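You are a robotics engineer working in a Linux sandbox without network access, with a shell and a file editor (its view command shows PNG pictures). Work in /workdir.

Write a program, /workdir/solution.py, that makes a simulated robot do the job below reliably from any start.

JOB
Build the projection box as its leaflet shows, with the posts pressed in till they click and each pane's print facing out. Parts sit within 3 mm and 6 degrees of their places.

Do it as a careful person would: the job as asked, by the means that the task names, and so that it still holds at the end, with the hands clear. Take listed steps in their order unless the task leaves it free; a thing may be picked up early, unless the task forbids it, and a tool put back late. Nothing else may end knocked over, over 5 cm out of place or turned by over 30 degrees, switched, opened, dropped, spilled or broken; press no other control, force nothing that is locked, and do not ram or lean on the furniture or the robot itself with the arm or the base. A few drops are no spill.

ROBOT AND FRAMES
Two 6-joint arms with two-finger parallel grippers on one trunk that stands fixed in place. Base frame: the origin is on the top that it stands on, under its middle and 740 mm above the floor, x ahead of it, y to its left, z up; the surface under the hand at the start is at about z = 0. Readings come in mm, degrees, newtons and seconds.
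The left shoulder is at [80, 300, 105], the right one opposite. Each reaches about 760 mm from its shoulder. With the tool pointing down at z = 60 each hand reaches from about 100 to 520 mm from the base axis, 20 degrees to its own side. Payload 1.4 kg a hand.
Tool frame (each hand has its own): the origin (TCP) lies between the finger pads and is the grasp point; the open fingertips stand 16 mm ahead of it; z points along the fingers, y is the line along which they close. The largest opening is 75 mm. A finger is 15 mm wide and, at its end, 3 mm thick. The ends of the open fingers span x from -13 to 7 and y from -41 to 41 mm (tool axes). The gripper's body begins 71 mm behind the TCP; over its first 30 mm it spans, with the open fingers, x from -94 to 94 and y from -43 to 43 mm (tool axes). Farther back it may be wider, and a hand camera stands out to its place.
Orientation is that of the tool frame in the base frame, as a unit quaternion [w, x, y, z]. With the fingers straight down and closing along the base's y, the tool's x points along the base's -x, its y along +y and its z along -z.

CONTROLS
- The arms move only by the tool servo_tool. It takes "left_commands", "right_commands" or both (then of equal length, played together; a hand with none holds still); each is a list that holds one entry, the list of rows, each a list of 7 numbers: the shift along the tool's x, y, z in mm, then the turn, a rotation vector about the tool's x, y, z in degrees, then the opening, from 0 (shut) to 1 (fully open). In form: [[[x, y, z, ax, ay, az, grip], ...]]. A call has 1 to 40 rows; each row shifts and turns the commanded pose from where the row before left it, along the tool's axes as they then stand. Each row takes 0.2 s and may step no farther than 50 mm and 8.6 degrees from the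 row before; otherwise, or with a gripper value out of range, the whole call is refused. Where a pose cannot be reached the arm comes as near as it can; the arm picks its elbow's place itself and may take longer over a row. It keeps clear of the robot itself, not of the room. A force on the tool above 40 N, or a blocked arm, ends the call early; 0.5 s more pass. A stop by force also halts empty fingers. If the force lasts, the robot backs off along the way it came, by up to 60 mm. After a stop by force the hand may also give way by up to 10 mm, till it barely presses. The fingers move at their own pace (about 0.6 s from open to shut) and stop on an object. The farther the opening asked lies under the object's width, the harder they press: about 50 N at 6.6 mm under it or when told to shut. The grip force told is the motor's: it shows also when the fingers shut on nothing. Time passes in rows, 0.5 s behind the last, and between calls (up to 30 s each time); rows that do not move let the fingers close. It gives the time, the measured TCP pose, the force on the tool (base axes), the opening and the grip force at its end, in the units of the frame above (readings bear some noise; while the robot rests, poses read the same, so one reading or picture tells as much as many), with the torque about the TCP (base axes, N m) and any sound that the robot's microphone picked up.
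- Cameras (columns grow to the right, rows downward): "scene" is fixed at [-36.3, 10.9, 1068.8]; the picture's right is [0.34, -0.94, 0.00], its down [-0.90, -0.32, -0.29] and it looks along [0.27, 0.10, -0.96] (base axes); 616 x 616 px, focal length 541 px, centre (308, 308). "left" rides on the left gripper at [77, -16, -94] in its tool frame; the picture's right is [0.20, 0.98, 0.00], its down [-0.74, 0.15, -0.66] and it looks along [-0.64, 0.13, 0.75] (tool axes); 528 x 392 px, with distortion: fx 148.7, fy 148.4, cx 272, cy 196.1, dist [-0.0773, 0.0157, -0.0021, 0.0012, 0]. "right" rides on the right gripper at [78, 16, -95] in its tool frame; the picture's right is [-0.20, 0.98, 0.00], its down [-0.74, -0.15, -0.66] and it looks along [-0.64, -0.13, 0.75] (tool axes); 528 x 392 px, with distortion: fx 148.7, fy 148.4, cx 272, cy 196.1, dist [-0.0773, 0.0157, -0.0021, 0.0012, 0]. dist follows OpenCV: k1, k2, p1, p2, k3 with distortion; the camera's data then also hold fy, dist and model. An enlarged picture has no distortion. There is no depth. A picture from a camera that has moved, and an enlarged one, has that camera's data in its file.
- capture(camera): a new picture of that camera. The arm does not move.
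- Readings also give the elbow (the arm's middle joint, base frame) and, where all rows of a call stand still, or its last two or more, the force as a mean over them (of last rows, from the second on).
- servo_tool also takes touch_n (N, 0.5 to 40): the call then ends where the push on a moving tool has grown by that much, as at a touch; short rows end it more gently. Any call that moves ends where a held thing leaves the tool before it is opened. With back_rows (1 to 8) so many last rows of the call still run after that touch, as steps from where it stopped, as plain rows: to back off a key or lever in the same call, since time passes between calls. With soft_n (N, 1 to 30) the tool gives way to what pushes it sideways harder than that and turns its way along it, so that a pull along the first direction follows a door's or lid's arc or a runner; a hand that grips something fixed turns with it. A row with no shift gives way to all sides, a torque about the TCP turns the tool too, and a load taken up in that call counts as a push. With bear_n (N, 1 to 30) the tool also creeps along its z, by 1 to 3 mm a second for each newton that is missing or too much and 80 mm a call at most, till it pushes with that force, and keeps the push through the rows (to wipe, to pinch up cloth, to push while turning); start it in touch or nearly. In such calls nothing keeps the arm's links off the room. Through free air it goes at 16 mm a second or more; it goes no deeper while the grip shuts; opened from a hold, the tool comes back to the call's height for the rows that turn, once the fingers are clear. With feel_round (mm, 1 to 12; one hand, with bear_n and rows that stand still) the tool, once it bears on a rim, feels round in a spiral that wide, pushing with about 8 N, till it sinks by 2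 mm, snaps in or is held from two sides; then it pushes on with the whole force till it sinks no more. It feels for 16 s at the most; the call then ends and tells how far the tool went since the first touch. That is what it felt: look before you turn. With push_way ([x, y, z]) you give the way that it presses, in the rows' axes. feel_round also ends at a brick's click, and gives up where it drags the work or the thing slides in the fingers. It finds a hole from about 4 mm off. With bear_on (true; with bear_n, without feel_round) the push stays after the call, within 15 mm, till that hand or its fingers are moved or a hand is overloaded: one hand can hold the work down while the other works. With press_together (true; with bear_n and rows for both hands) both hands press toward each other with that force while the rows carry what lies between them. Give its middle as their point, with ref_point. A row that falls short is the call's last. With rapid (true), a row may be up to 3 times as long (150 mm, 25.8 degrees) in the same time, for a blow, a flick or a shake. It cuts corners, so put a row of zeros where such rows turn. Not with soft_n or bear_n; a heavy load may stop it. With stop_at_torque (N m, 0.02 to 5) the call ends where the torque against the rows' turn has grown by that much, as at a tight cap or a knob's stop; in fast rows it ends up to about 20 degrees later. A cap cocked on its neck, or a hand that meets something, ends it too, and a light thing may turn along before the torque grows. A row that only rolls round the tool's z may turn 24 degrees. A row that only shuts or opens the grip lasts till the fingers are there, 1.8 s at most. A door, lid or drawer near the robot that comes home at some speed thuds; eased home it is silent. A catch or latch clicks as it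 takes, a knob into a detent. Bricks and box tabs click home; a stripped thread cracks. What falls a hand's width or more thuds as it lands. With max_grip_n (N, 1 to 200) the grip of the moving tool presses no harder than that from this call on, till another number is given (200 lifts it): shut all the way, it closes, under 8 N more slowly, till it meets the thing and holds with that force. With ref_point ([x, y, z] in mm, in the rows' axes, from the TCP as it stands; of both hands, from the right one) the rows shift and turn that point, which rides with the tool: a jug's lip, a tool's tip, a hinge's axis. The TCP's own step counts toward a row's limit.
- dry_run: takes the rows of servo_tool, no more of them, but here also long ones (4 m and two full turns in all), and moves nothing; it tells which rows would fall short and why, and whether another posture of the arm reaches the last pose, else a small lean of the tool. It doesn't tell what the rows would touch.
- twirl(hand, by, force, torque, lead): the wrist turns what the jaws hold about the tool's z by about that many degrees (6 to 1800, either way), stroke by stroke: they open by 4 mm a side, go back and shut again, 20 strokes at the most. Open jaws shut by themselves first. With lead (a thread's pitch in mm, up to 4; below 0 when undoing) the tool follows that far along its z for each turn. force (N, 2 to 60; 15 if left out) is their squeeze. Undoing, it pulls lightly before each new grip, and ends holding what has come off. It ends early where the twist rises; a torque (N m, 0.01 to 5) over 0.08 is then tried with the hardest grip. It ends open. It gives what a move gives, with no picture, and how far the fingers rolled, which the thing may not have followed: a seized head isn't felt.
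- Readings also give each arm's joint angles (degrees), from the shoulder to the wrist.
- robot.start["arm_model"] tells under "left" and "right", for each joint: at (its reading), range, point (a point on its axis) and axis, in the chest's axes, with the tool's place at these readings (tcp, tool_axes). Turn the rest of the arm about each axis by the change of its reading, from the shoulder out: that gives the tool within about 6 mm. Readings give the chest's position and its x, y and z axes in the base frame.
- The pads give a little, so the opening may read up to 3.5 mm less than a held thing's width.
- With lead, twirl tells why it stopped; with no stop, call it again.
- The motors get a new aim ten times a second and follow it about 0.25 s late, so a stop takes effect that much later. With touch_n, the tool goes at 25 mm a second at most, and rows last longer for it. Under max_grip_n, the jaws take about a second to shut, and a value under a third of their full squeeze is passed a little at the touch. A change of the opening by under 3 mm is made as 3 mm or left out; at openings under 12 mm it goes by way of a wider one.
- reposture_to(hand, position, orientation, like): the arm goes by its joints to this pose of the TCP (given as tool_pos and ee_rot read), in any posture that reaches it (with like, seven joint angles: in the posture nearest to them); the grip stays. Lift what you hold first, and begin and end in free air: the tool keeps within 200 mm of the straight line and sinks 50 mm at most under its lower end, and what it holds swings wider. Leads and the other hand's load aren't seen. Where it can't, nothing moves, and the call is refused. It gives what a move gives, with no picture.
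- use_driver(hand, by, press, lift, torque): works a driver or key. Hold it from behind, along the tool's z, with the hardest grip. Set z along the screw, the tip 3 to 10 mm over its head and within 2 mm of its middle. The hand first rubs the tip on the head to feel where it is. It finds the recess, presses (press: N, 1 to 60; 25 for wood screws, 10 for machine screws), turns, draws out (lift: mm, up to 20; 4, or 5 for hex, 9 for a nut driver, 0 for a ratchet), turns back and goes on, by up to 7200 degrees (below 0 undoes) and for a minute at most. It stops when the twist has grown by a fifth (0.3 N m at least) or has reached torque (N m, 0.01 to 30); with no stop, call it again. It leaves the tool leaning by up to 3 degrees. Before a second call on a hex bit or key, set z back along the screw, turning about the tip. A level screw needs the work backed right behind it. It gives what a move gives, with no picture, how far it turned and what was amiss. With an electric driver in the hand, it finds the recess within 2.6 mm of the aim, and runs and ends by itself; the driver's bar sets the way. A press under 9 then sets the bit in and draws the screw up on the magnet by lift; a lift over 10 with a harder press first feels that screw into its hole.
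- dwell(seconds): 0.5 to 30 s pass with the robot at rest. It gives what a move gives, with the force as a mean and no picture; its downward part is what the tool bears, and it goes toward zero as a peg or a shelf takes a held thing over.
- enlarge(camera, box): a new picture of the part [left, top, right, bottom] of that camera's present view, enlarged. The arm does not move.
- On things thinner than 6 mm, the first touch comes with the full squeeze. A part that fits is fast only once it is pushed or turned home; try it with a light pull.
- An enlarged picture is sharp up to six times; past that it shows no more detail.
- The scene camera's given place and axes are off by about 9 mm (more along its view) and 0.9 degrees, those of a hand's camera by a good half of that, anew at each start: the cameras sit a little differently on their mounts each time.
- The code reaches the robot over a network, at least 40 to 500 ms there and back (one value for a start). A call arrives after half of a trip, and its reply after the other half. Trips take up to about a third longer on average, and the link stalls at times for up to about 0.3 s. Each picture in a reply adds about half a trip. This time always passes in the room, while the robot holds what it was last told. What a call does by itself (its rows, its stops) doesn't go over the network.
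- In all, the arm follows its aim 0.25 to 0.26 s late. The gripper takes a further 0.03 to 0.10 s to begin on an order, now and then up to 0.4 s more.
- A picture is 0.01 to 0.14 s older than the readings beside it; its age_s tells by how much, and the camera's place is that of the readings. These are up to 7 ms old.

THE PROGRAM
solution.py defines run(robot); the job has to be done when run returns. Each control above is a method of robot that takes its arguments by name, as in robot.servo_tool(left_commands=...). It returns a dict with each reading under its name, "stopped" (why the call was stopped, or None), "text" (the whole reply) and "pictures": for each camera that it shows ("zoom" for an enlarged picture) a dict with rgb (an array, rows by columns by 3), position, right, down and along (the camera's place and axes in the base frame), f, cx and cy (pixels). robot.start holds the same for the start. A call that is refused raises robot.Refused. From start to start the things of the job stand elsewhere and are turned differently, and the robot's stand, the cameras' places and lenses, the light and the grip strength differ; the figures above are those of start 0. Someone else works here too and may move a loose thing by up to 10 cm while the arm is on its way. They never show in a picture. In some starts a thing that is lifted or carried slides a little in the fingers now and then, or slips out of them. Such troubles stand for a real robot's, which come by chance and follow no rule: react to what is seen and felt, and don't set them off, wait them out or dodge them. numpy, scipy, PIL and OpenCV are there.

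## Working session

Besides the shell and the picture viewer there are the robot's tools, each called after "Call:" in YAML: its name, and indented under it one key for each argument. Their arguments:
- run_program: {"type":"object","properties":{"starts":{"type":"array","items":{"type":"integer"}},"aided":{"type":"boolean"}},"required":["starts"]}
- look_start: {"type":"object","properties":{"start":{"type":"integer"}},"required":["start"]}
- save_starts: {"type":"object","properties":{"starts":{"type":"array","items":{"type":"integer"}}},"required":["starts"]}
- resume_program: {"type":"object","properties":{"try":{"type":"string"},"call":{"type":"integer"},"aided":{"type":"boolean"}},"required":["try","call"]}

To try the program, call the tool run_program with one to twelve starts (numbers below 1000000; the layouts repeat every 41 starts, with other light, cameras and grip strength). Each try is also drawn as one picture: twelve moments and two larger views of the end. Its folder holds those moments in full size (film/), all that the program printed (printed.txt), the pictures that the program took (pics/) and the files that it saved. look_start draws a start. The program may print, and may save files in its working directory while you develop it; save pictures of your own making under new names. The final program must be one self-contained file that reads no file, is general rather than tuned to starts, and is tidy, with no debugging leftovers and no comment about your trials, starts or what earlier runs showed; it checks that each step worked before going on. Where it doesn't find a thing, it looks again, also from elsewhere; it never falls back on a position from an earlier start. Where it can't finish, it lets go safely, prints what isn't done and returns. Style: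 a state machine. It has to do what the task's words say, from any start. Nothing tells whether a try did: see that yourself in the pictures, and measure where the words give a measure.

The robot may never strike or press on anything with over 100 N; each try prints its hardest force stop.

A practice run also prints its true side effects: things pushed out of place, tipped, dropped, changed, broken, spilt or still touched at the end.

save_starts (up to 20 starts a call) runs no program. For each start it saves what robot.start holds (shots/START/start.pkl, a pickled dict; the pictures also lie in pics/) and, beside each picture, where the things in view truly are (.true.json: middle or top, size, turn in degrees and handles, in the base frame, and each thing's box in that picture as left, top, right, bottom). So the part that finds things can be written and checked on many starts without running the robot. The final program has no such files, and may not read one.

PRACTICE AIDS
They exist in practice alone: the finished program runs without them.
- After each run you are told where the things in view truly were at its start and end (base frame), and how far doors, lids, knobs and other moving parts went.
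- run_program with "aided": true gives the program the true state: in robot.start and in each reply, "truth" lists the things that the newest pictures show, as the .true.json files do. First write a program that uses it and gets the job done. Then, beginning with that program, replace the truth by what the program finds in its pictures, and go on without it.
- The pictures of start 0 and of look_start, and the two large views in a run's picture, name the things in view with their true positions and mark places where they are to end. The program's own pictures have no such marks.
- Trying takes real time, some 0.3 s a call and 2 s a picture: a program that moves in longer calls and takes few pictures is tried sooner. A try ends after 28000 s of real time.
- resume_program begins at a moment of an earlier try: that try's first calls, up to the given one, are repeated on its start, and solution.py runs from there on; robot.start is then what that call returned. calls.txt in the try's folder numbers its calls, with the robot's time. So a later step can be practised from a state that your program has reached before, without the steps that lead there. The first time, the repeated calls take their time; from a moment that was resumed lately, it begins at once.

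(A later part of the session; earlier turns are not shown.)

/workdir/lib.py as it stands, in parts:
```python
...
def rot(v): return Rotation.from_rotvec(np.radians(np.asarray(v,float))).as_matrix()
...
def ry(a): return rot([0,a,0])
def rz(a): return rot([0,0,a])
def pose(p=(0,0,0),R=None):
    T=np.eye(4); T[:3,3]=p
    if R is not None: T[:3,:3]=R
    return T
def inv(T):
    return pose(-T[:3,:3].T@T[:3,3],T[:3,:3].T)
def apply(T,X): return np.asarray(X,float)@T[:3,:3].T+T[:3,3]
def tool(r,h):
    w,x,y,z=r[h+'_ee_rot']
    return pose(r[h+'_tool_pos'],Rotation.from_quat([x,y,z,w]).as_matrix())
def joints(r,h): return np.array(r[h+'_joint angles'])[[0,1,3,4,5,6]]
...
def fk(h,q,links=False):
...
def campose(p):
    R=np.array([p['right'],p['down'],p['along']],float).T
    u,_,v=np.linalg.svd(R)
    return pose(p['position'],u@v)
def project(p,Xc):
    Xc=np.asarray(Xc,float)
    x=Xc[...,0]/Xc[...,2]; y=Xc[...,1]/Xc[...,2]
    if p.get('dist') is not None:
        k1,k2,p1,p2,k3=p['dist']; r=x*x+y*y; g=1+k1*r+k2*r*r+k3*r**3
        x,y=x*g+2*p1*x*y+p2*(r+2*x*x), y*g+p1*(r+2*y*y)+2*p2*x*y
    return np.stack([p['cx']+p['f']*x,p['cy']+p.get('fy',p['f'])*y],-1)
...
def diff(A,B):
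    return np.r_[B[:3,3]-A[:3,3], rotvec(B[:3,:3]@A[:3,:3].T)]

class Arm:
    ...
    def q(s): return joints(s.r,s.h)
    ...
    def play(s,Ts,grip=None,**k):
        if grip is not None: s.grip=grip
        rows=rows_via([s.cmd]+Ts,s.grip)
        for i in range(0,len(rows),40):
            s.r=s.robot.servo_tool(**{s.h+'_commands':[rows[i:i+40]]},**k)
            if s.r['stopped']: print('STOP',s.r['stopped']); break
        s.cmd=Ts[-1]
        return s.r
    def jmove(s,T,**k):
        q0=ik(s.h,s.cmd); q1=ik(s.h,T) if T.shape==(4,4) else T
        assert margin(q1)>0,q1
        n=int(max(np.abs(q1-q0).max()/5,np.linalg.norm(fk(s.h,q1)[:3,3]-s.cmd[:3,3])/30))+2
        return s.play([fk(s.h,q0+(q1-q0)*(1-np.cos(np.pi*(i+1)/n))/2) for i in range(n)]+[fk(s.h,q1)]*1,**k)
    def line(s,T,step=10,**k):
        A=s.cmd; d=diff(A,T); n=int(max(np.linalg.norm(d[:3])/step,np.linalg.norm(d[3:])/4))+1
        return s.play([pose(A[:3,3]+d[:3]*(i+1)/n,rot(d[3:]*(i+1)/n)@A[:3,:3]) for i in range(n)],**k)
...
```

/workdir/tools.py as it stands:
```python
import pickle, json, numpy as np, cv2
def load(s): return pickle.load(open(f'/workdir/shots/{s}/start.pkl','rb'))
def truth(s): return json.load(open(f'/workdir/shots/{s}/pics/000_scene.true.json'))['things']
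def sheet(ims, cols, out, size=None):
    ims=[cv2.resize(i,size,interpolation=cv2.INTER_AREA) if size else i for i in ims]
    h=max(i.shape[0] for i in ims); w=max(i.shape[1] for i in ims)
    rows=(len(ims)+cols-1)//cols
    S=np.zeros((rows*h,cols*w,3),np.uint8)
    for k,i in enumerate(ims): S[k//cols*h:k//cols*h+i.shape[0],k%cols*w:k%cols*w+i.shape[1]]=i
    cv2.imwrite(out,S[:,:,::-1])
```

View /workdir/tmp/a.png

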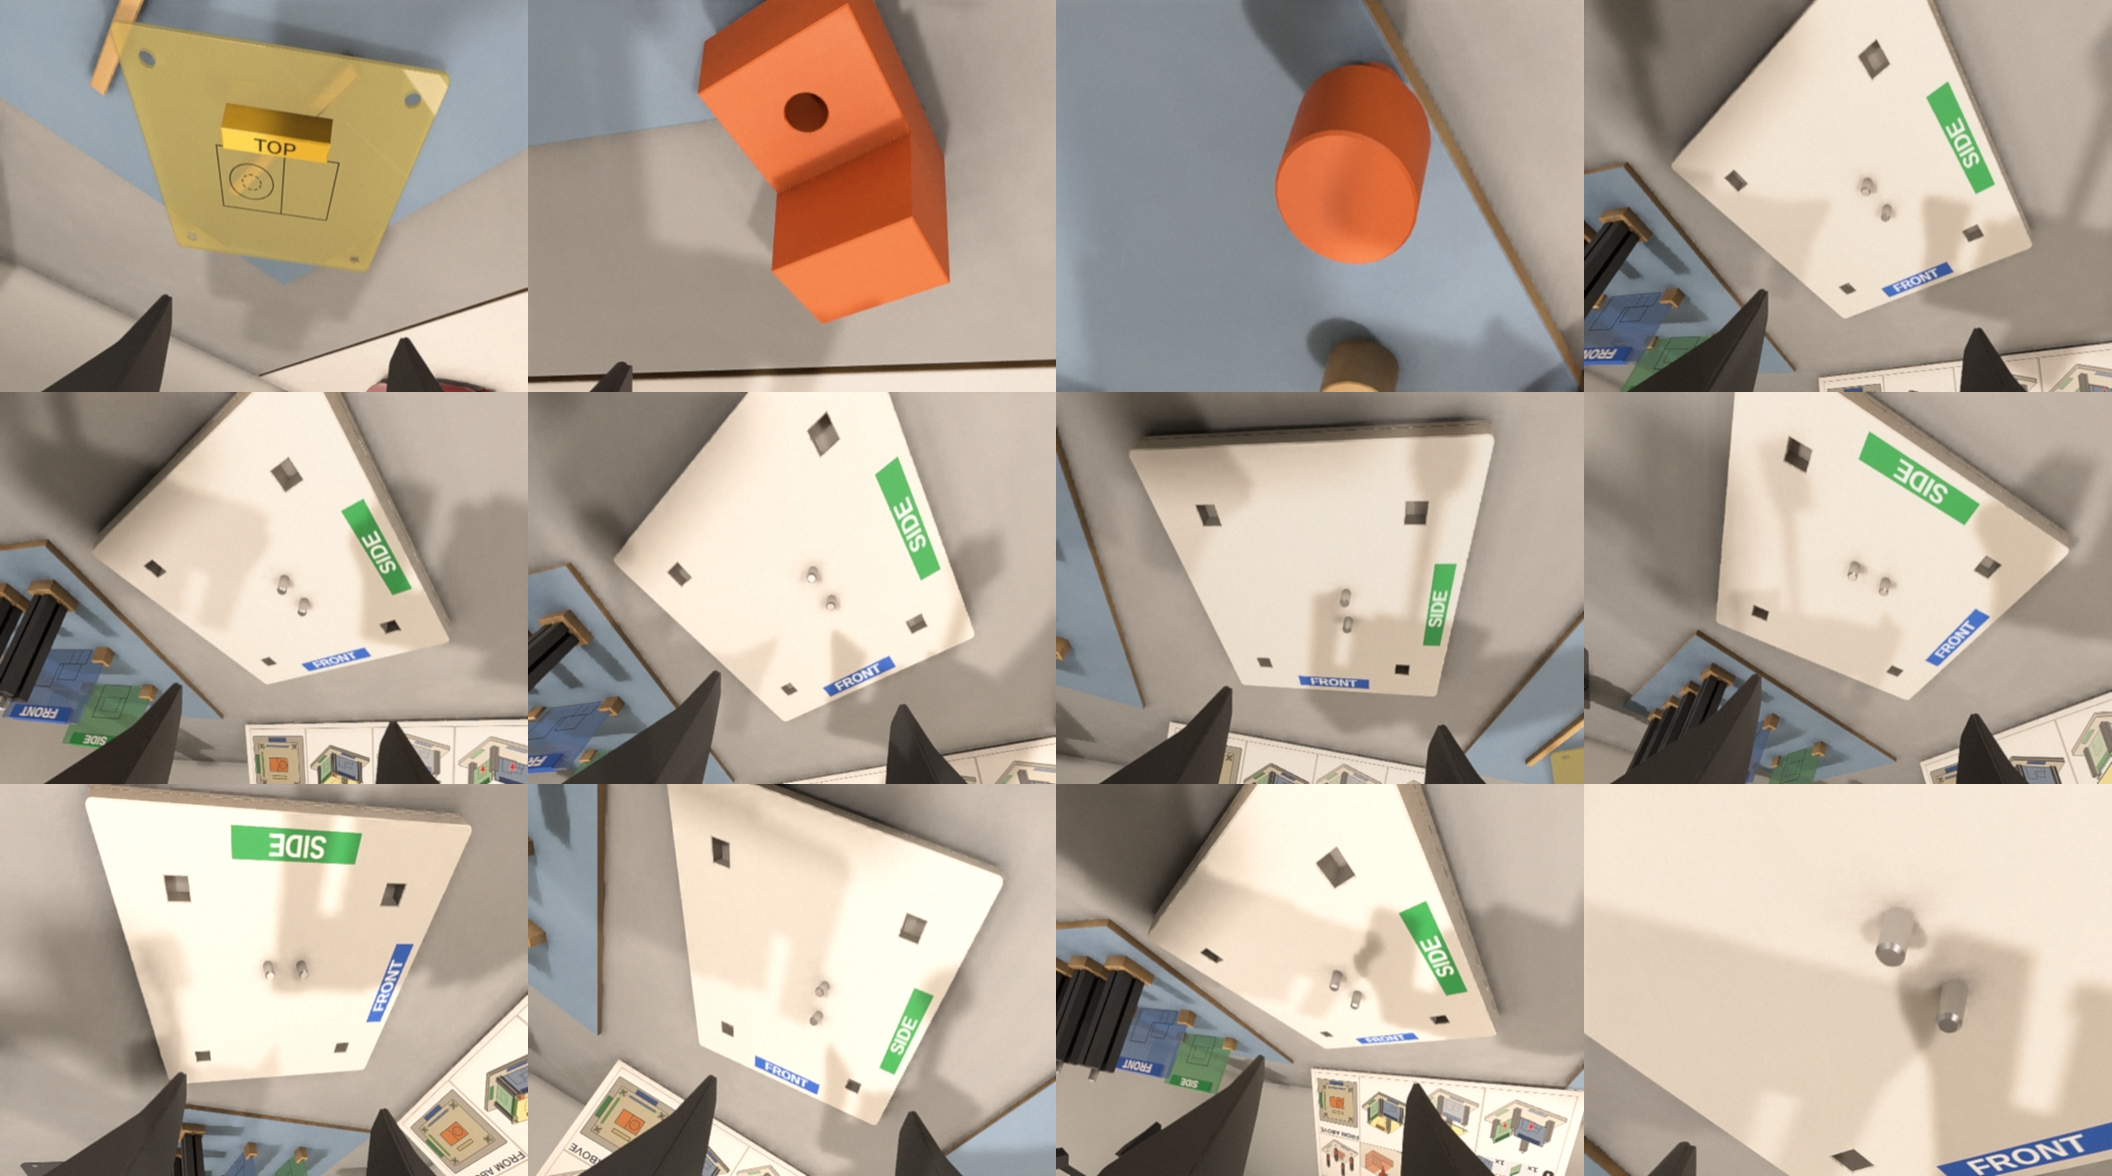

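View /workdir/tmp/b.png

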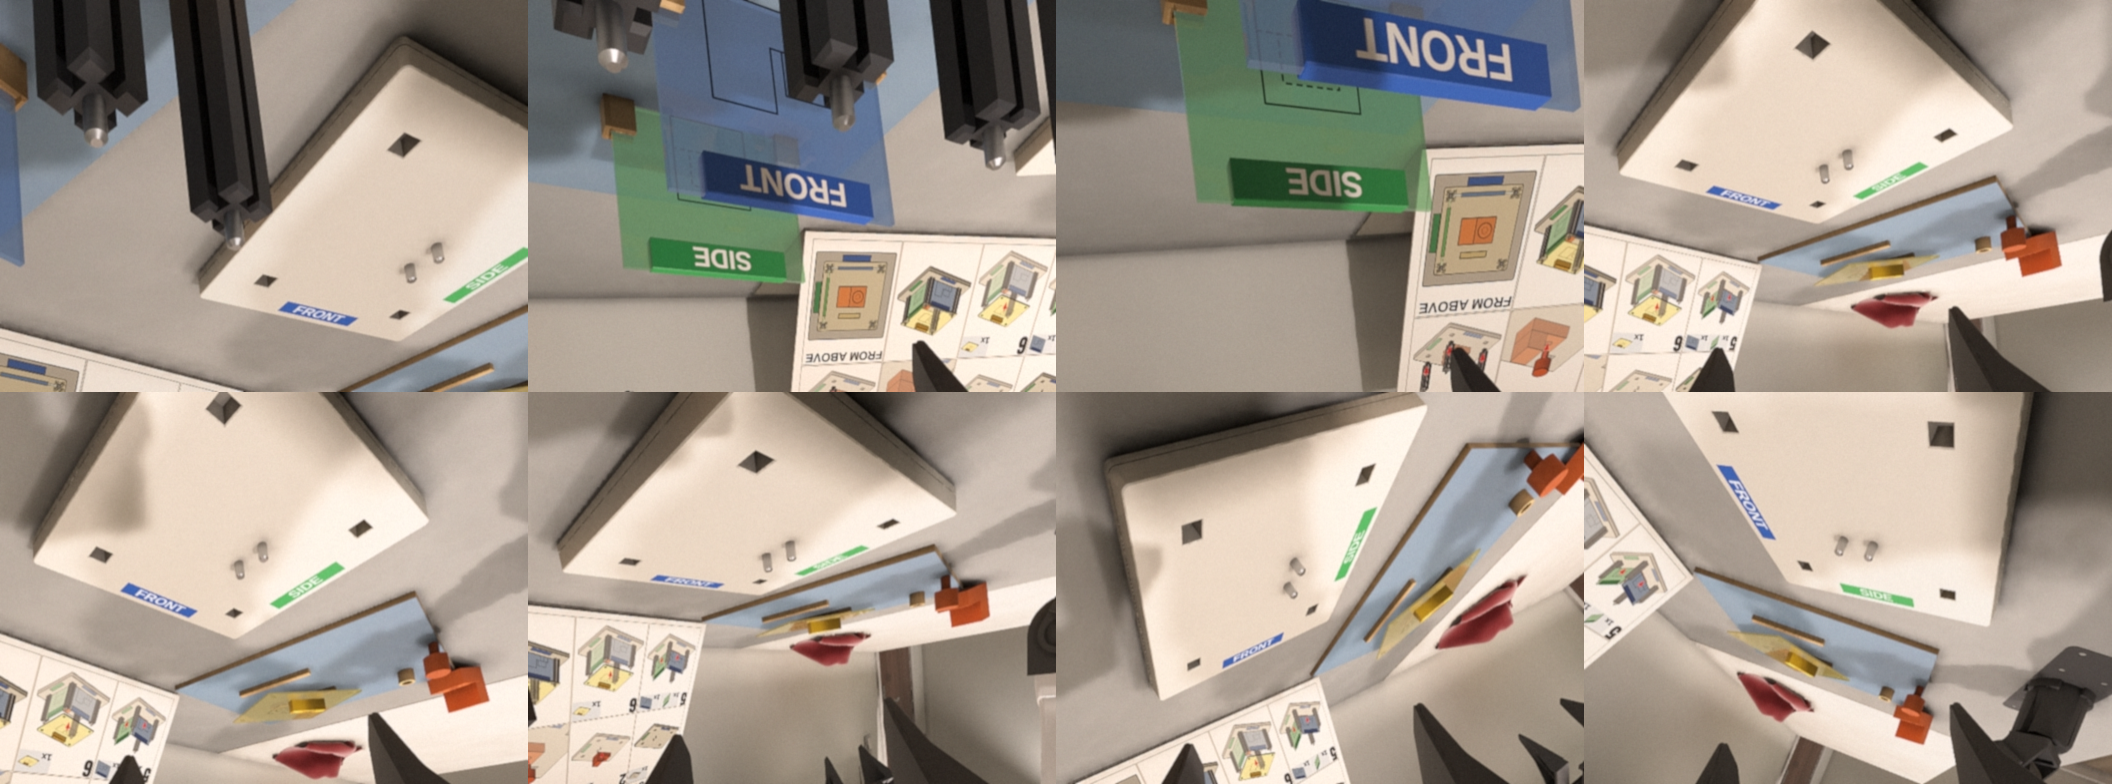

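```bash
cd /workdir; cat > geo0.py <<'E'
from lib import *
import json, glob
from scipy.optimize import least_squares
def loadpic(path):
    p=json.load(open(path+'.json')); p={k:(np.array(v) if isinstance(v,list) else v) for k,v in p.items()}
    p['rgb']=cv2.imread(path+'.png')[:,:,::-1].copy(); return p
def pnp(p,X,uv,T0):
    f=lambda x:(project(p,apply(T0@pose(x[:3],rot(x[3:])),X))-uv).ravel()
    s=least_squares(f,np.zeros(6)); return T0@pose(s.x[:3],rot(s.x[3:])), np.sqrt(np.mean(s.fun**2))
def rectify(p,T,o,a,b,ra,rb,res):
    A,B=np.meshgrid(np.arange(ra[0],ra[1],res)+res/2,np.arange(rb[1],rb[0],-res)-res/2)
    X=np.array(o)+A[...,None]*np.array(a)+B[...,None]*np.array(b)
    uv=project(p,apply(T,X)).astype(np.float32)-PO
    return cv2.remap(p['rgb'],uv[...,0],uv[...,1],cv2.INTER_CUBIC)
PO=0.5
def grid(im,ra,rb,res,step=10):
    im=im.copy()
    for x in np.arange(np.ceil(ra[0]/step)*step,ra[1],step):
        u=int(round((x-ra[0])/res)); im[:,u]=im[:,u]*.6+np.array([255,0,0])*.4; cv2.putText(im,'%d'%x,(u+1,10),0,.35,(255,0,0),1)
    for y in np.arange(np.ceil((rb[0]+1e-3)/step)*step,rb[1],step):
        v=int(round((rb[1]-y)/res)); im[v]=im[v]*.6+np.array([255,0,0])*.4; cv2.putText(im,'%d'%y,(0,v-1),0,.35,(255,0,0),1)
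    return im
def segfit(views,model,par0,free,rng=(12,6,3,2),verbose=True,prior=None):
    """views: list of [pic,T]; model(par,camcentre)-> list of (A,B) visible segments"""
    par=dict(par0)
    for R in rng:
        obs=[]
        for p,T in views:
            img=cv2.GaussianBlur(p['rgb'].astype(np.float32),(0,0),max(.7,R/6)); H,W=img.shape[:2]
            S=model(par); C=inv(T)[:3,3]; ob=[]
            for k,(A,B,vis) in enumerate(S):
                A=np.array(A,float);B=np.array(B,float)
                if not vis(C): continue
                if min(apply(T,[A,B])[:,2])<10: continue
                a,b=project(p,apply(T,[A,B])); L=np.linalg.norm(b-a)
                if L<3: continue
                n=np.array([a[1]-b[1],b[0]-a[0]])/L
                for t in np.linspace(.15,.85,int(min(30,max(2,L/5)))):
                    c=project(p,apply(T,A+t*(B-A)))
                    if not(R+2<c[0]<W-R-2 and R+2<c[1]<H-R-2): continue
                    s=np.arange(-R-1,R+1.01,.25); q=(c+s[:,None]*n-PO).astype(np.float32)
                    pr=cv2.remap(img,q[None,:,0],q[None,:,1],cv2.INTER_CUBIC)[0]
                    g=np.linalg.norm(pr[4:]-pr[:-4],axis=1); s=s[2:-2]
                    gg=g*np.exp(-.5*(s/R)**2); i=gg.argmax()
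                    while 0<i<len(g)-1 and g[i]<max(g[i-1],g[i+1]): i+=1 if g[i+1]>g[i-1] else -1
                    if 0<i<len(g)-1 and g[i]>3:
                        d=s[i]+.125*(g[i-1]-g[i+1])/(g[i-1]-2*g[i]+g[i+1]-1e-9)
                        ob.append((k,t,*(c+d*n),*n))
            obs.append(np.array(ob))
        def res(x):
            pp=dict(par); pp.update(zip(free,x[6*len(views):])); S=model(pp)
            A=np.array([s[0] for s in S],float);B=np.array([s[1] for s in S],float); out=[]
            for i,((p,T),o) in enumerate(zip(views,obs)):
                k=o[:,0].astype(int); X=A[k]+o[:,1:2]*(B[k]-A[k]); d=x[6*i:6*i+6]
                out.append(((project(p,apply(T@pose(d[:3],rot(d[3:])),X))-o[:,2:4])*o[:,4:6]).sum(1)); out.append(d*.002)
            out.append((x[6*len(views):]-[par0[k] for k in free])*.05)
            return np.concatenate(out)
        s=least_squares(res,np.r_[np.zeros(6*len(views)),[par[k] for k in free]],loss='cauchy',f_scale=max(.3,R/5),max_nfev=40)
        par.update(zip(free,s.x[6*len(views):]))
        for i,v in enumerate(views): d=s.x[6*i:6*i+6]; v[1]=v[1]@pose(d[:3],rot(d[3:]))
        if verbose: print(R,'med',np.median(np.abs(s.fun)).round(3),{k:round(float(par[k]),2) for k in free})
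    return par
def draw(p,T,S):
    im=cv2.resize(p['rgb'],None,fx=2,fy=2,interpolation=cv2.INTER_CUBIC); C=inv(T)[:3,3]
    for A,B,vis in S:
        if vis(C) and min(apply(T,[A,B])[:,2])>10:
            a,b=(project(p,apply(T,[A,B]))*2-.5)*16
            cv2.line(im,tuple(map(int,a)),tuple(map(int,b)),(255,0,255),1,cv2.LINE_AA,4)
    return im
always=lambda C:True
def rect(x0,x1,y0,y1,z,vis=always):
    c=[(x0,y0,z),(x1,y0,z),(x1,y1,z),(x0,y1,z)]; return [(c[i],c[(i+1)%4],vis) for i in range(4)]
def boxe(lo,hi,skip=lambda a,b:False):
    out=[]
    for ax in range(3):
        u,v=[i for i in range(3) if i!=ax]
        for su in (0,1):
            for sv in (0,1):
                A=list(lo);B=list(lo); B[ax]=hi[ax]
                A[u]=B[u]=(lo,hi)[su][u]; A[v]=B[v]=(lo,hi)[sv][v]
                if skip(A,B): continue
                out.append((A,B,(lambda C,A=A,u=u,v=v,su=su,sv=sv:((C[u]-A[u])*(2*su-1)>0) or ((C[v]-A[v])*(2*sv-1)>0))))
    return out
def circ(c,r,n=16,ax=(0,1),vis=always):
    P=np.tile(np.array(c,float),(n+1,1)); a=np.linspace(0,2*np.pi,n+1); r=r/np.cos(np.pi/n*.8)
    P[:,ax[0]]+=r*np.cos(a);P[:,ax[1]]+=r*np.sin(a); return [(P[i],P[i+1],vis) for i in range(n)]
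E
cat > g1.py <<'E'
from geo0 import *
from tools import sheet
p=loadpic('runs/006_start2/pics/001_zoom')
T0=inv(campose(p))@pose((281,103,0),rz(101))
T,e=pnp(p,np.array([[100,-100,18],[-100,-100,18],[-100,100,18],[64,64,18]]),np.array([[19,285],[366,78],[588,413],[259,530]]),T0)
m=lambda q: rect(-100,100,-100,100,18)
v=[[p,T]]; segfit(v,m,{},[],(6,3,2)); T=v[0][1]
print(diff(T0,T))
im=grid(rectify(p,T,(0,0,18),(1,0,0),(0,1,0),(-105,105),(-105,105),.25),(-105,105),(-105,105),.25)
sheet([im],1,'tmp/a.png'); np.save('tmp/Tb.npy',T)
E
python3 g1.py
```

```text
6 med 0.121 {}
3 med 0.125 {}
2 med 0.105 {}
[-4.41 19.65 -5.17 -0.74 -0.16  0.29]
```

View /workdir/tmp/a.png

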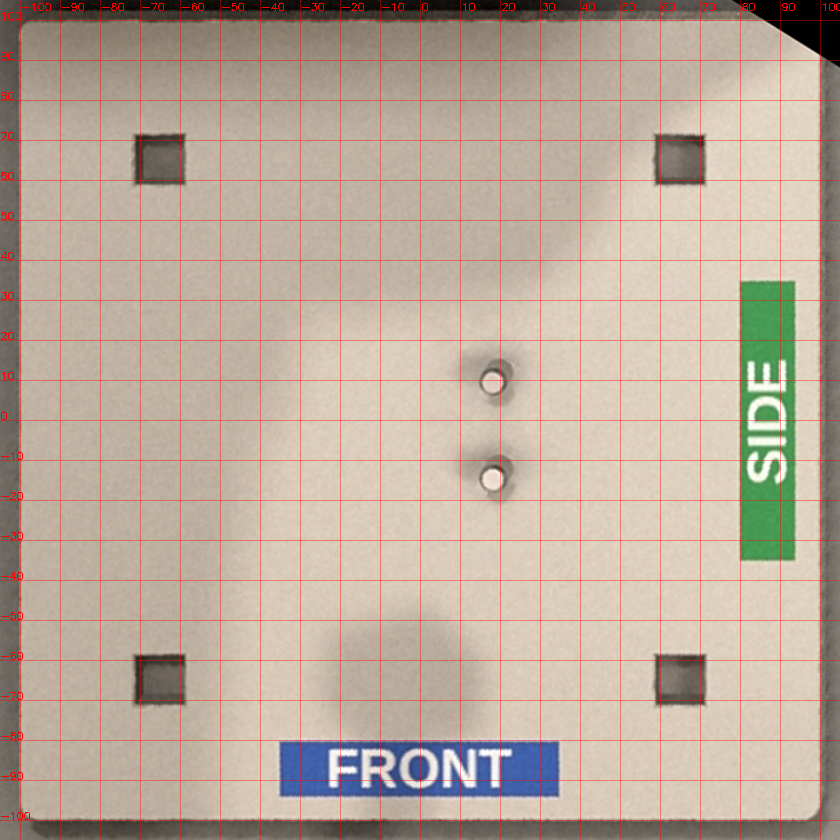

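```bash
cd /workdir; cat > g2.py <<'E'
from geo0 import *
from tools import sheet
o=pickle.load(open('runs/008_start2/out.pkl','rb'))
B=pose((281,103,0),rz(101))
def blobs(p):
    im=p['rgb'].astype(float); r,g,b=im[...,0],im[...,1],im[...,2]
    out=[]
    for m in [(g>r*1.4)&(g>b*1.25)&(g>110),(b>r*1.6)&(b>g*1.4)&(b>140)]:
        m=cv2.morphologyEx(m.astype(np.uint8),cv2.MORPH_CLOSE,np.ones((9,9)))
        n,l,st,c=cv2.connectedComponentsWithStats(m); out.append([(c[i],st[i,4]) for i in range(1,n) if st[i,4]>100])
    return out
def model(q):
    h=q['h']; s=q['hole']/2; S=rect(-100,100,-100,100,h)
    S=[(np.array(A)*.95+np.array(Bb)*.05,np.array(A)*.05+np.array(Bb)*.95,v) for A,Bb,v in S]
    for x in(-1,1):
        for y in(-1,1): S+=rect(x*q['p']-s,x*q['p']+s,y*q['p']-s,y*q['p']+s,h)
    S+=rect(q['l0'],q['l1'],-q['lw'],q['lw'],h)+rect(-q['lw'],q['lw'],-q['l1'],-q['l0'],h)
    return S
par=dict(h=18,hole=12.6,p=65,l0=80,l1=94,lw=35)
V=[];O=[]
for x in o:
    if not x['tag'].startswith('base'): continue
    p=x['z']; T0=inv(campose(p))@B; bl=blobs(p)
    X=np.array([[87,0,18],[0,-87,18.]]); uv=project(p,apply(T0,X))
    m=np.array([min(b,key=lambda c:np.linalg.norm(c[0]-u))[0] for b,u in zip(bl,uv)])
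    f=lambda w:np.r_[(project(p,apply(pose((0,0,0),rot(w))@T0,X))-m).ravel(),w*.5]
    T=pose((0,0,0),rot(least_squares(f,np.zeros(3)).x))@T0
    v=[[p,T]]; segfit(v,model,par,[],(14,10,6,3),False); V.append(v[0]); O.append(x)
par=segfit(V,model,par,['hole','p','l0','l1','lw'],(3,2))
for (p,T),x in zip(V,O):
    Ct=B@inv(T); Cg=campose(p); Tt=tool(x['r'],x['h'])
    Ttrue=Ct@inv(inv(Tt)@Cg)
    d=diff(Tt,Ttrue); a=-SIDE[x['h']]*joints(x['r'],x['h'])[0]
    print(x['h'],joints(x['r'],x['h']),'tcp err(armplane)',rz(-a)@d[:3],rz(-a)@d[3:])
sheet([draw(p,T,model(par)) for p,T in V],4,'tmp/a.png',(396,294))
E
python3 g2.py
```

```text
Traceback (most recent call last):
  File "/workdir/g2.py", line 25, in <module>
    m=np.array([min(b,key=lambda c:np.linalg.norm(c[0]-u))[0] for b,u in zip(bl,uv)])
                ~~~^^^^^^^^^^^^^^^^^^^^^^^^^^^^^^^^^^^^^^^
ValueError: min() iterable argument is empty
```

View /workdir/tmp/a.png

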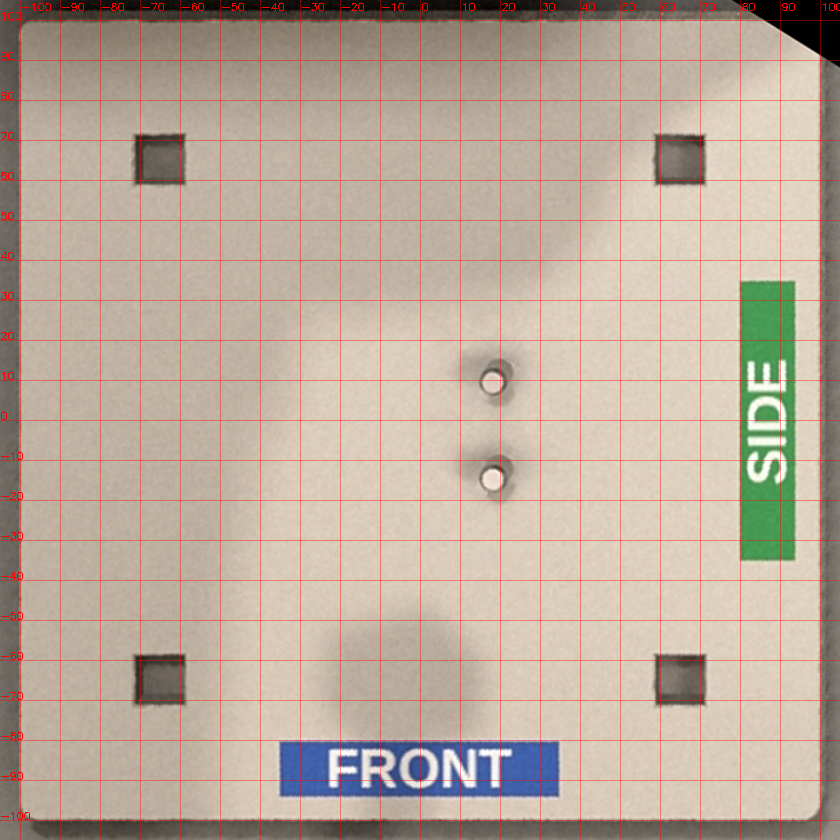

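```bash
cd /workdir; sed -i 's/(g>r\*1.4)&(g>b\*1.25)/(g>r*1.2)\&(g>b*1.15)/; s/(b>r\*1.6)&(b>g\*1.4)/(b>r*1.4)\&(b>g*1.25)/; s/st\[i,4\]>100/st[i,4]>40/' g2.py; python3 g2.py
```

```text
3 med 0.216 {'hole': 12.4, 'p': 65.06, 'l0': 80.0, 'l1': 93.8, 'lw': 34.82}
2 med 0.197 {'hole': 12.41, 'p': 65.07, 'l0': 80.0, 'l1': 93.8, 'lw': 34.85}
left [ 36.3 -17.8 104.1  73.8  87.9  -5.2] tcp err(armplane) [-0.98  0.37  2.89] [-3.72  0.37  5.36]
left [ 34.2 -41.4 124.1  63.4  86.1  -5.8] tcp err(armplane) [-1.64 -0.85  4.07] [-4.69  0.61  4.03]
left [38.   0.3 93.5 76.  88.9 -3.8] tcp err(armplane) [-0.44  0.57  1.91] [-2.89  0.38  5.93]
left [ 55.9 -19.8 106.2  75.6 107.1  42.6] tcp err(armplane) [-3.45  1.76  2.34] [-4.   -1.55  5.14]
left [ 22.3 -16.4 104.9  75.2  72.3 -44.8] tcp err(armplane) [-1.75 -2.17  4.59] [-2.93  1.98  5.08]
left [ 47.3 -23.2 112.4  66.6  91.7 -45.2] tcp err(armplane) [-3.92 -4.87  0.95] [-3.88  0.16  5.13]
left [ 27.8 -27.8 117.3  66.3  84.7  36.3] tcp err(armplane) [-0.64  4.65  4.29] [-4.28  0.68  4.56]
left [ 34.3 -44.2 143.8  36.2  85.3  -4.1] tcp err(armplane) [-13.08 -24.02   4.01] [11.33  2.   -2.45]
right [ 56.6 -26.9 126.2  36.7  86.4  -3.5] tcp err(armplane) [10.47 -4.33  6.32] [ 1.13 -8.13  3.81]
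right [ 57.5 -14.4 104.9  54.   87.7  -3.4] tcp err(armplane) [ 7.88 19.92 15.11] [-1.65 -6.33  2.12]
right [ 56.1 -32.6 143.4  15.   85.4  -2.5] tcp err(armplane) [-5.5  18.81 21.32] [-2.28 -7.86  1.61]
right [ 53.1 -29.6 131.1  33.7  84.5  33.4] tcp err(armplane) [14.74  2.62 11.14] [ 0.37 -6.22  3.07]
right [ 62.4 -26.5 126.1  35.4  90.5 -38.2] tcp err(armplane) [-4.25  8.73 17.24] [ 0.12 -7.93  2.46]
```

View /workdir/tmp/a.png

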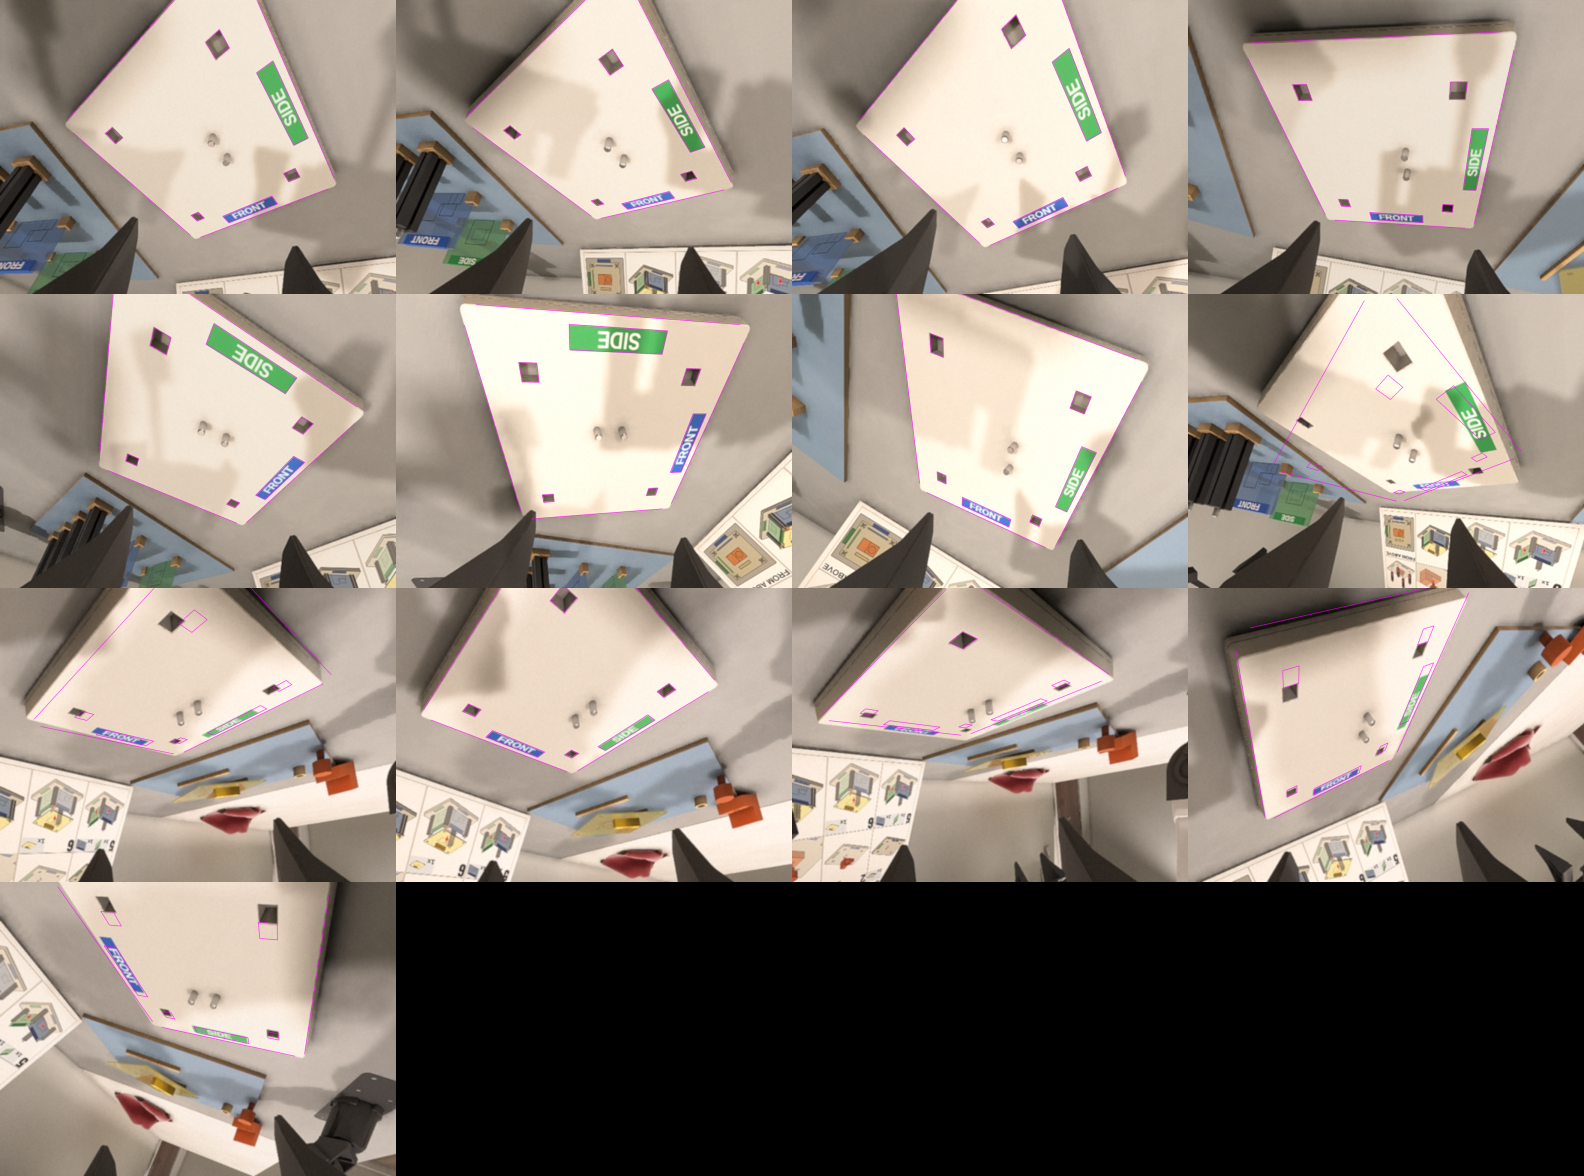

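```bash
cd /workdir; cat >> lib.py <<'E'
def fineq(r,h):
    q0=joints(r,h); T=tool(r,h); q=q0.copy()
    F=fk(h,q); J=np.array([diff(F,fk(h,q+.01*e))/.01 for e in np.eye(6)]).T
    W=np.diag([1/.05]*3+[1/.04]*3)
    A=np.vstack([W@J,np.eye(6)/.035]); b=np.r_[W@diff(F,T),np.zeros(6)]
    return q+np.linalg.lstsq(A,b,rcond=None)[0]
E
cat > solution.py <<'E'
import sys, os
sys.path.insert(0,'/workdir')
from lib import *
def run(robot):
    out=[]
    for h,q0 in [('right',np.array([55,20,90,20,95,20.])),('left',np.array([30,-5,90,60,80,-30.]))]:
        a=Arm(robot,h)
        a.line(pose(a.cmd[:3,3]+[0,0,80],ry(-30)@a.cmd[:3,:3]))
        a.jmove(q0)
        seq=np.r_[np.arange(0,2.5,.125),np.arange(2.5,-2.5,-.125),np.arange(-2.5,1,.25),[3,3,3,-3,-3,-3,0,0]]
        for d in seq:
            r=a.play([fk(h,q0+d)])
            out.append((h,d,fineq(r,h)-q0,a.F,r[h+'_wrist_torque'],r['t'],r['chest position']))
        a.jmove(np.array([-20,0,80,50,90,0.]))
    pickle.dump(out,open('out.pkl','wb'))
E
```

```text
(no output)
```

Call:
run_program:
  starts: [2]

```text
start 2: the program ran to its end; ended at 177 s after 170 calls; force stops 0; side effects: none; picture: runs/009_start2/film.png
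truly, at the start (base frame, mm): projection base middle [281.0, 103.0, 15.0], turned 101.0 degrees; orange step block middle [197.0, 561.0, 35.0], turned 108.0 degrees; orange round boss middle [203.0, 419.0, 28.0], turned -135.0 degrees; blue pane middle [298.0, -206.0, 57.0], turned -101.0 degrees; green pane middle [381.0, -223.0, 57.0], turned -101.0 degrees; yellow pane middle [425.0, 476.0, 25.0], turned 126.0 degrees; grooved post middle [227.0, -110.0, 70.0], turned -101.0 degrees; grooved post middle [215.0, -169.0, 70.0], turned -101.0 degrees; grooved post middle [203.0, -228.0, 70.0], turned -101.0 degrees; grooved post middle [191.0, -287.0, 70.0], turned -101.0 degrees; parts board middle [322.0, -221.0, 14.0], turned -101.0 degrees; parts board middle [356.0, 425.0, 13.0], turned -90.0 degrees; projection box leaflet middle [626.0, 110.0, 133.0], turned -90.0 degrees
truly, at the end (base frame, mm): projection base middle [281.0, 103.0, 15.0], turned 101.0 degrees; orange step block middle [197.0, 561.0, 35.0], turned 108.0 degrees; orange round boss middle [203.0, 419.0, 28.0], turned -135.0 degrees; blue pane middle [298.0, -206.0, 57.0], turned -101.0 degrees; green pane middle [381.0, -223.0, 57.0], turned -101.0 degrees; yellow pane middle [425.0, 476.0, 25.0], turned 126.0 degrees; grooved post middle [227.0, -110.0, 70.0], turned -101.0 degrees; grooved post middle [215.0, -169.0, 70.0], turned -101.0 degrees; grooved post middle [203.0, -228.0, 70.0], turned -101.0 degrees; grooved post middle [191.0, -287.0, 70.0], turned -101.0 degrees; parts board middle [356.0, 425.0, 13.0], turned -90.0 degrees; parts board middle [322.0, -221.0, 14.0], turned -101.0 degrees; projection box leaflet middle [626.0, 110.0, 133.0], turned -90.0 degrees
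```

```bash
cd /workdir; D=$(ls -d runs/* | tail -1); python3 -c "import matplotlib; print(matplotlib.__version__)"; python3 -c "
from lib import *
o=pickle.load(open('$D/out.pkl','rb'))
for x in o[:82]: print('%.3f'%x[1],x[2],x[3])
for x in o[82::4]: print('%.3f'%x[1],x[2],x[3])
"
```

```text
0.000 [-0.3  -0.7  -0.91  1.17 -0.48 -0.27] [-0.7 -1.2  1.3]
0.125 [-0.21 -0.75 -0.42  0.63 -0.38 -0.19] [ 0.4 -0.6  1.7]
0.250 [-0.17 -0.69 -0.29  0.51 -0.32 -0.18] [0.4 0.5 1.9]
0.375 [-0.01 -0.6  -0.25  0.5  -0.33 -0.09] [ 0.  -1.2  0.9]
0.500 [ 0.09 -0.57 -0.21  0.48 -0.32  0.08] [-0.5 -1.2  1.9]
0.625 [ 0.23 -0.37 -0.18  0.51 -0.17  0.22] [ 1.1 -0.5  1.9]
0.750 [ 0.3  -0.36 -0.16  0.5  -0.07  0.34] [0.2 0.2 1.5]
0.875 [ 0.53  0.02 -0.16  0.56  0.2   0.49] [-0.7 -0.8  1. ]
1.000 [ 0.58  0.14 -0.12  0.51  0.39  0.54] [ 0.1 -1.   0.9]
1.125 [0.84 0.18 0.28 0.49 0.58 0.65] [ 0.6 -0.2  0.9]
1.250 [1.03 0.31 0.3  0.5  0.83 0.79] [-0.2 -0.1  1. ]
1.375 [1.07 0.38 0.71 0.51 0.91 1.01] [0.6 0.3 1.3]
1.500 [1.22 0.36 0.98 0.5  1.02 1.19] [0.5 0.3 1.8]
1.625 [1.23 0.51 0.97 0.6  1.05 1.18] [-0.2 -0.1  0.9]
1.750 [1.45 0.69 0.98 0.78 1.23 1.3 ] [0.4 0.1 2.1]
1.875 [1.52 0.9  1.07 0.9  1.39 1.39] [ 0.2 -1.2  1.1]
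2.000 [1.69 1.01 1.11 1.   1.51 1.52] [ 0.1 -0.9  1.2]
2.125 [1.73 1.29 1.29 1.41 1.59 1.49] [1.3 0.5 1.9]
2.250 [1.88 1.26 1.41 1.43 1.68 1.66] [-0.1  0.1  0.6]
2.375 [2.02 1.34 1.54 1.49 1.79 1.83] [ 0.2 -2.   1.2]
2.500 [2.37 1.56 1.61 1.88 2.09 2.04] [-0.2 -0.8  0.9]
2.375 [2.36 1.58 1.59 1.89 2.1  2.09] [0.2 0.6 0.9]
2.250 [2.28 1.62 1.56 1.99 2.09 2.08] [0.3 0.4 0.9]
2.125 [2.13 1.62 1.59 1.99 1.99 2.08] [0.5 1.  0.8]
2.000 [2.13 1.62 1.59 1.99 1.99 2.08] [-0.9 -0.6 -0.2]
1.875 [2.11 1.63 1.6  1.96 2.03 2.11] [ 0.2 -0.5  0.3]
1.750 [2.07 1.62 1.6  1.96 1.97 2.12] [-1.6  0.3  1. ]
1.625 [2.05 1.68 1.5  1.99 1.95 2.11] [-0.7 -1.9  0.1]
1.500 [1.85 1.68 1.49 1.99 1.92 2.13] [ 0.4 -0.7 -0.1]
1.375 [1.79 1.67 1.5  1.98 1.86 1.9 ] [-0.8  1.3 -0.2]
1.250 [1.64 1.68 1.44 1.98 1.88 1.71] [-1.8 -0.9 -2. ]
1.125 [1.32 1.73 1.4  2.   1.37 1.67] [-0.8 -1.4 -0.7]
1.000 [1.2  1.72 1.39 1.99 1.14 1.52] [-0.9  1.  -0.4]
0.875 [1.12 1.69 1.39 2.01 1.11 1.4 ] [-0.8 -2.  -1.4]
0.750 [0.93 1.63 1.38 1.92 0.79 1.25] [-0.6  0.7 -1.5]
0.625 [0.88 1.65 1.36 1.51 0.81 1.02] [ 0.1  0.7 -0.8]
0.500 [0.81 1.68 1.27 1.29 0.76 0.88] [-1.2 -0.3 -1.8]
0.375 [0.77 1.65 1.28 1.23 0.77 0.91] [-1.1  1.2 -1.2]
0.250 [0.59 1.65 1.24 1.23 0.73 0.64] [-0.5 -0.6 -2.7]
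0.125 [0.48 1.66 1.18 1.21 0.69 0.5 ] [-1.3 -1.2 -3.2]
0.000 [0.34 1.11 1.2  0.78 0.49 0.41] [-0.8  0.  -2.2]
-0.125 [0.28 1.12 1.03 0.73 0.49 0.3 ] [-0.5  0.3 -1.7]
-0.250 [-0.11  1.15  0.82  0.77 -0.01  0.27] [-0.4  0.5 -1.9]
-0.375 [-0.1   1.11  0.76  0.74 -0.13  0.12] [-0.6  0.7 -2.6]
-0.500 [-0.21  0.89  0.71  0.31 -0.31  0.06] [-0.8  1.3 -1.8]
-0.625 [-0.29  0.93  0.42  0.2  -0.43 -0.04] [-0.5 -0.6 -2.3]
-0.750 [-0.33  0.8   0.36  0.2  -0.48 -0.14] [-1.4  0.2 -2.5]
-0.875 [-0.4   0.73  0.12  0.21 -0.51 -0.17] [-1.6  0.2 -2.5]
-1.000 [-0.74  0.56 -0.26  0.22 -0.79 -0.42] [-0.9 -0.6 -2.4]
-1.125 [-0.72  0.51 -0.3   0.11 -0.82 -0.41] [-1.  -0.3 -1.1]
-1.250 [-0.77  0.49 -0.42 -0.   -0.87 -0.92] [-0.7 -0.8 -2.2]
-1.375 [-0.9   0.07 -0.43 -0.35 -0.92 -0.89] [ 0.   0.4 -1.9]
-1.500 [-1.18  0.11 -0.52 -0.39 -1.08 -0.99] [-1.3 -0.4 -1.9]
-1.625 [-1.22  0.1  -1.11 -0.39 -1.23 -1.13] [-0.5 -0.2 -1.9]
-1.750 [-1.53 -0.11 -1.2  -0.49 -1.5  -1.3 ] [ 0.  -0.1 -1.9]
-1.875 [-1.69 -0.15 -1.2  -0.52 -1.71 -1.38] [ 0.3  0.  -1.9]
-2.000 [-1.79 -0.32 -1.22 -1.01 -1.72 -1.7 ] [-0.6  1.2 -1.6]
-2.125 [-1.89 -0.38 -1.51 -1.12 -1.81 -1.78] [-1.3 -1.4 -2.5]
-2.250 [-1.98 -0.38 -1.69 -1.1  -1.97 -1.79] [-0.5 -0.1 -1.4]
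-2.375 [-2.11 -0.49 -1.8  -1.12 -2.11 -1.88] [-0.7 -0.8 -2.7]
-2.500 [-2.27 -0.8  -1.85 -1.12 -2.32 -1.87] [-1.1 -0.2 -2.4]
-2.250 [-2.19 -1.04 -1.78 -1.49 -2.33 -1.94] [ 1.2  1.5 -0.3]
-2.000 [-2.04 -1.01 -1.79 -1.49 -2.2  -1.91] [ 0.4  0.  -1.5]
-1.750 [-1.96 -1.09 -1.69 -1.5  -2.18 -1.95] [1.7 1.1 1. ]
-1.500 [-1.79 -1.09 -1.69 -1.49 -2.04 -1.76] [ 0.2  1.2 -0.1]
-1.250 [-1.34 -1.08 -1.72 -1.51 -1.51 -1.64] [ 1.  -0.1  0.5]
-1.000 [-1.19 -1.11 -1.66 -1.44 -1.32 -1.38] [ 0.6 -0.7  0.3]
-0.750 [-0.88 -1.15 -1.58 -1.48 -1.13 -1.13] [1.5 1.5 1.7]
-0.500 [-0.78 -1.09 -1.61 -1.31 -0.94 -0.92] [0.4 1.  0.3]
-0.250 [-0.61 -1.08 -1.39 -0.99 -0.94 -0.58] [ 0.1 -0.5  1.7]
0.000 [-0.16 -1.07 -1.02 -0.92 -0.47 -0.47] [ 0.9 -0.2  1.2]
0.250 [-0.12 -0.71 -0.6  -0.91 -0.39 -0.23] [ 0.8 -0.1  1.7]
0.500 [ 0.19 -0.34 -0.52 -0.62 -0.07  0.01] [ 0.1 -0.3  1. ]
0.750 [ 0.52 -0.23 -0.17 -0.26  0.3   0.19] [-0.5  1.1  1.5]
3.000 [2.47 2.14 2.   2.09 1.72 2.02] [1.1 0.  1.5]
3.000 [2.47 2.21 2.01 2.51 2.07 2.18] [-0.5 -0.3  0.5]
3.000 [2.48 2.21 2.02 2.51 2.07 2.18] [-0.7 -1.1  0.2]
-3.000 [-2.75 -1.93 -1.89 -2.07 -1.76 -1.88] [-0.2 -0.5 -0.9]
-3.000 [-2.79 -2.03 -1.93 -2.52 -2.32 -2.43] [-1.1 -0.3 -1.7]
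-3.000 [-2.79 -2.05 -1.93 -2.54 -2.3  -2.38] [-0.7 -0.6 -2.2]
0.000 [-0.67 -0.73 -0.55 -1.31 -1.33 -1.08] [0.2 0.8 2.3]
0.000 [-0.66 -0.73 -0.49 -1.19 -0.99 -0.58] [1.5 0.9 1.4]
0.000 [-0.46  0.85 -0.81  0.97  0.6   0.77] [ 3.4 -0.9  2.8]
0.500 [-0.04  0.91 -0.51  0.99  0.6   0.49] [ 1.6 -0.3  2. ]
1.000 [0.45 0.9  0.19 1.02 0.59 0.6 ] [ 0.5 -0.2  0.1]
1.500 [1.09 0.99 0.5  1.14 0.98 1.03] [-0.1  0.8  1.2]
2.000 [1.58 1.5  1.3  1.71 1.4  1.3 ] [0.4 0.6 1.3]
2.500 [1.91 1.99 1.49 2.3  1.84 2.09] [0.4 0.7 0.6]
2.000 [1.94 2.01 1.54 2.3  1.96 2.1 ] [-1.3  0.7 -0.7]
1.500 [1.66 2.01 1.46 2.28 1.89 2.1 ] [-1.7  1.9 -3. ]
1.000 [1.61 1.92 1.31 2.11 1.9  1.88] [-0.7  0.1 -0.5]
0.500 [0.99 1.71 0.91 1.71 0.97 1.03] [-0.3 -1.3 -1.8]
0.000 [0.63 1.29 0.28 1.19 0.62 0.63] [-0.2 -1.  -1.2]
-0.500 [-0.2   0.72  0.06  0.59 -0.01 -0.09] [ 0.  -1.4 -1.1]
-1.000 [-0.42  0.48 -0.51  0.26 -0.25 -0.63] [-0.9 -1.5 -2.3]
-1.500 [-1.41 -0.49 -0.81 -0.68 -1.22 -1.18] [ 0.1 -0.8 -2.3]
-2.000 [-1.78 -0.65 -1.49 -0.8  -1.55 -1.72] [-0.5 -0.8 -2.3]
-2.500 [-2.1  -1.33 -2.25 -1.34 -1.98 -2.22] [ 0.1 -0.9 -1.2]
-1.500 [-1.8  -1.28 -2.31 -1.29 -1.95 -2.07] [ 0.9  1.2 -0.1]
-0.500 [-1.12 -1.05 -1.98 -0.82 -1.06 -1.11] [0.9 1.  1.2]
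0.500 [ 0.28 -0.11 -0.7   0.29  0.11  0.12] [-1.2  2.   0.6]
3.000 [2.91 2.24 2.51 2.32 2.61 2.71] [-0.2  0.3  1.4]
0.000 [-0.3  -0.42 -1.64 -0.43 -0.69 -0.82] [0.9 0.5 0.7]Traceback (most recent call last):
  File "<string>", line 1, in <module>
    import matplotlib; print(matplotlib.__version__)
    ^^^^^^^^^^^^^^^^^
ModuleNotFoundError: No module named 'matplotlib'
```

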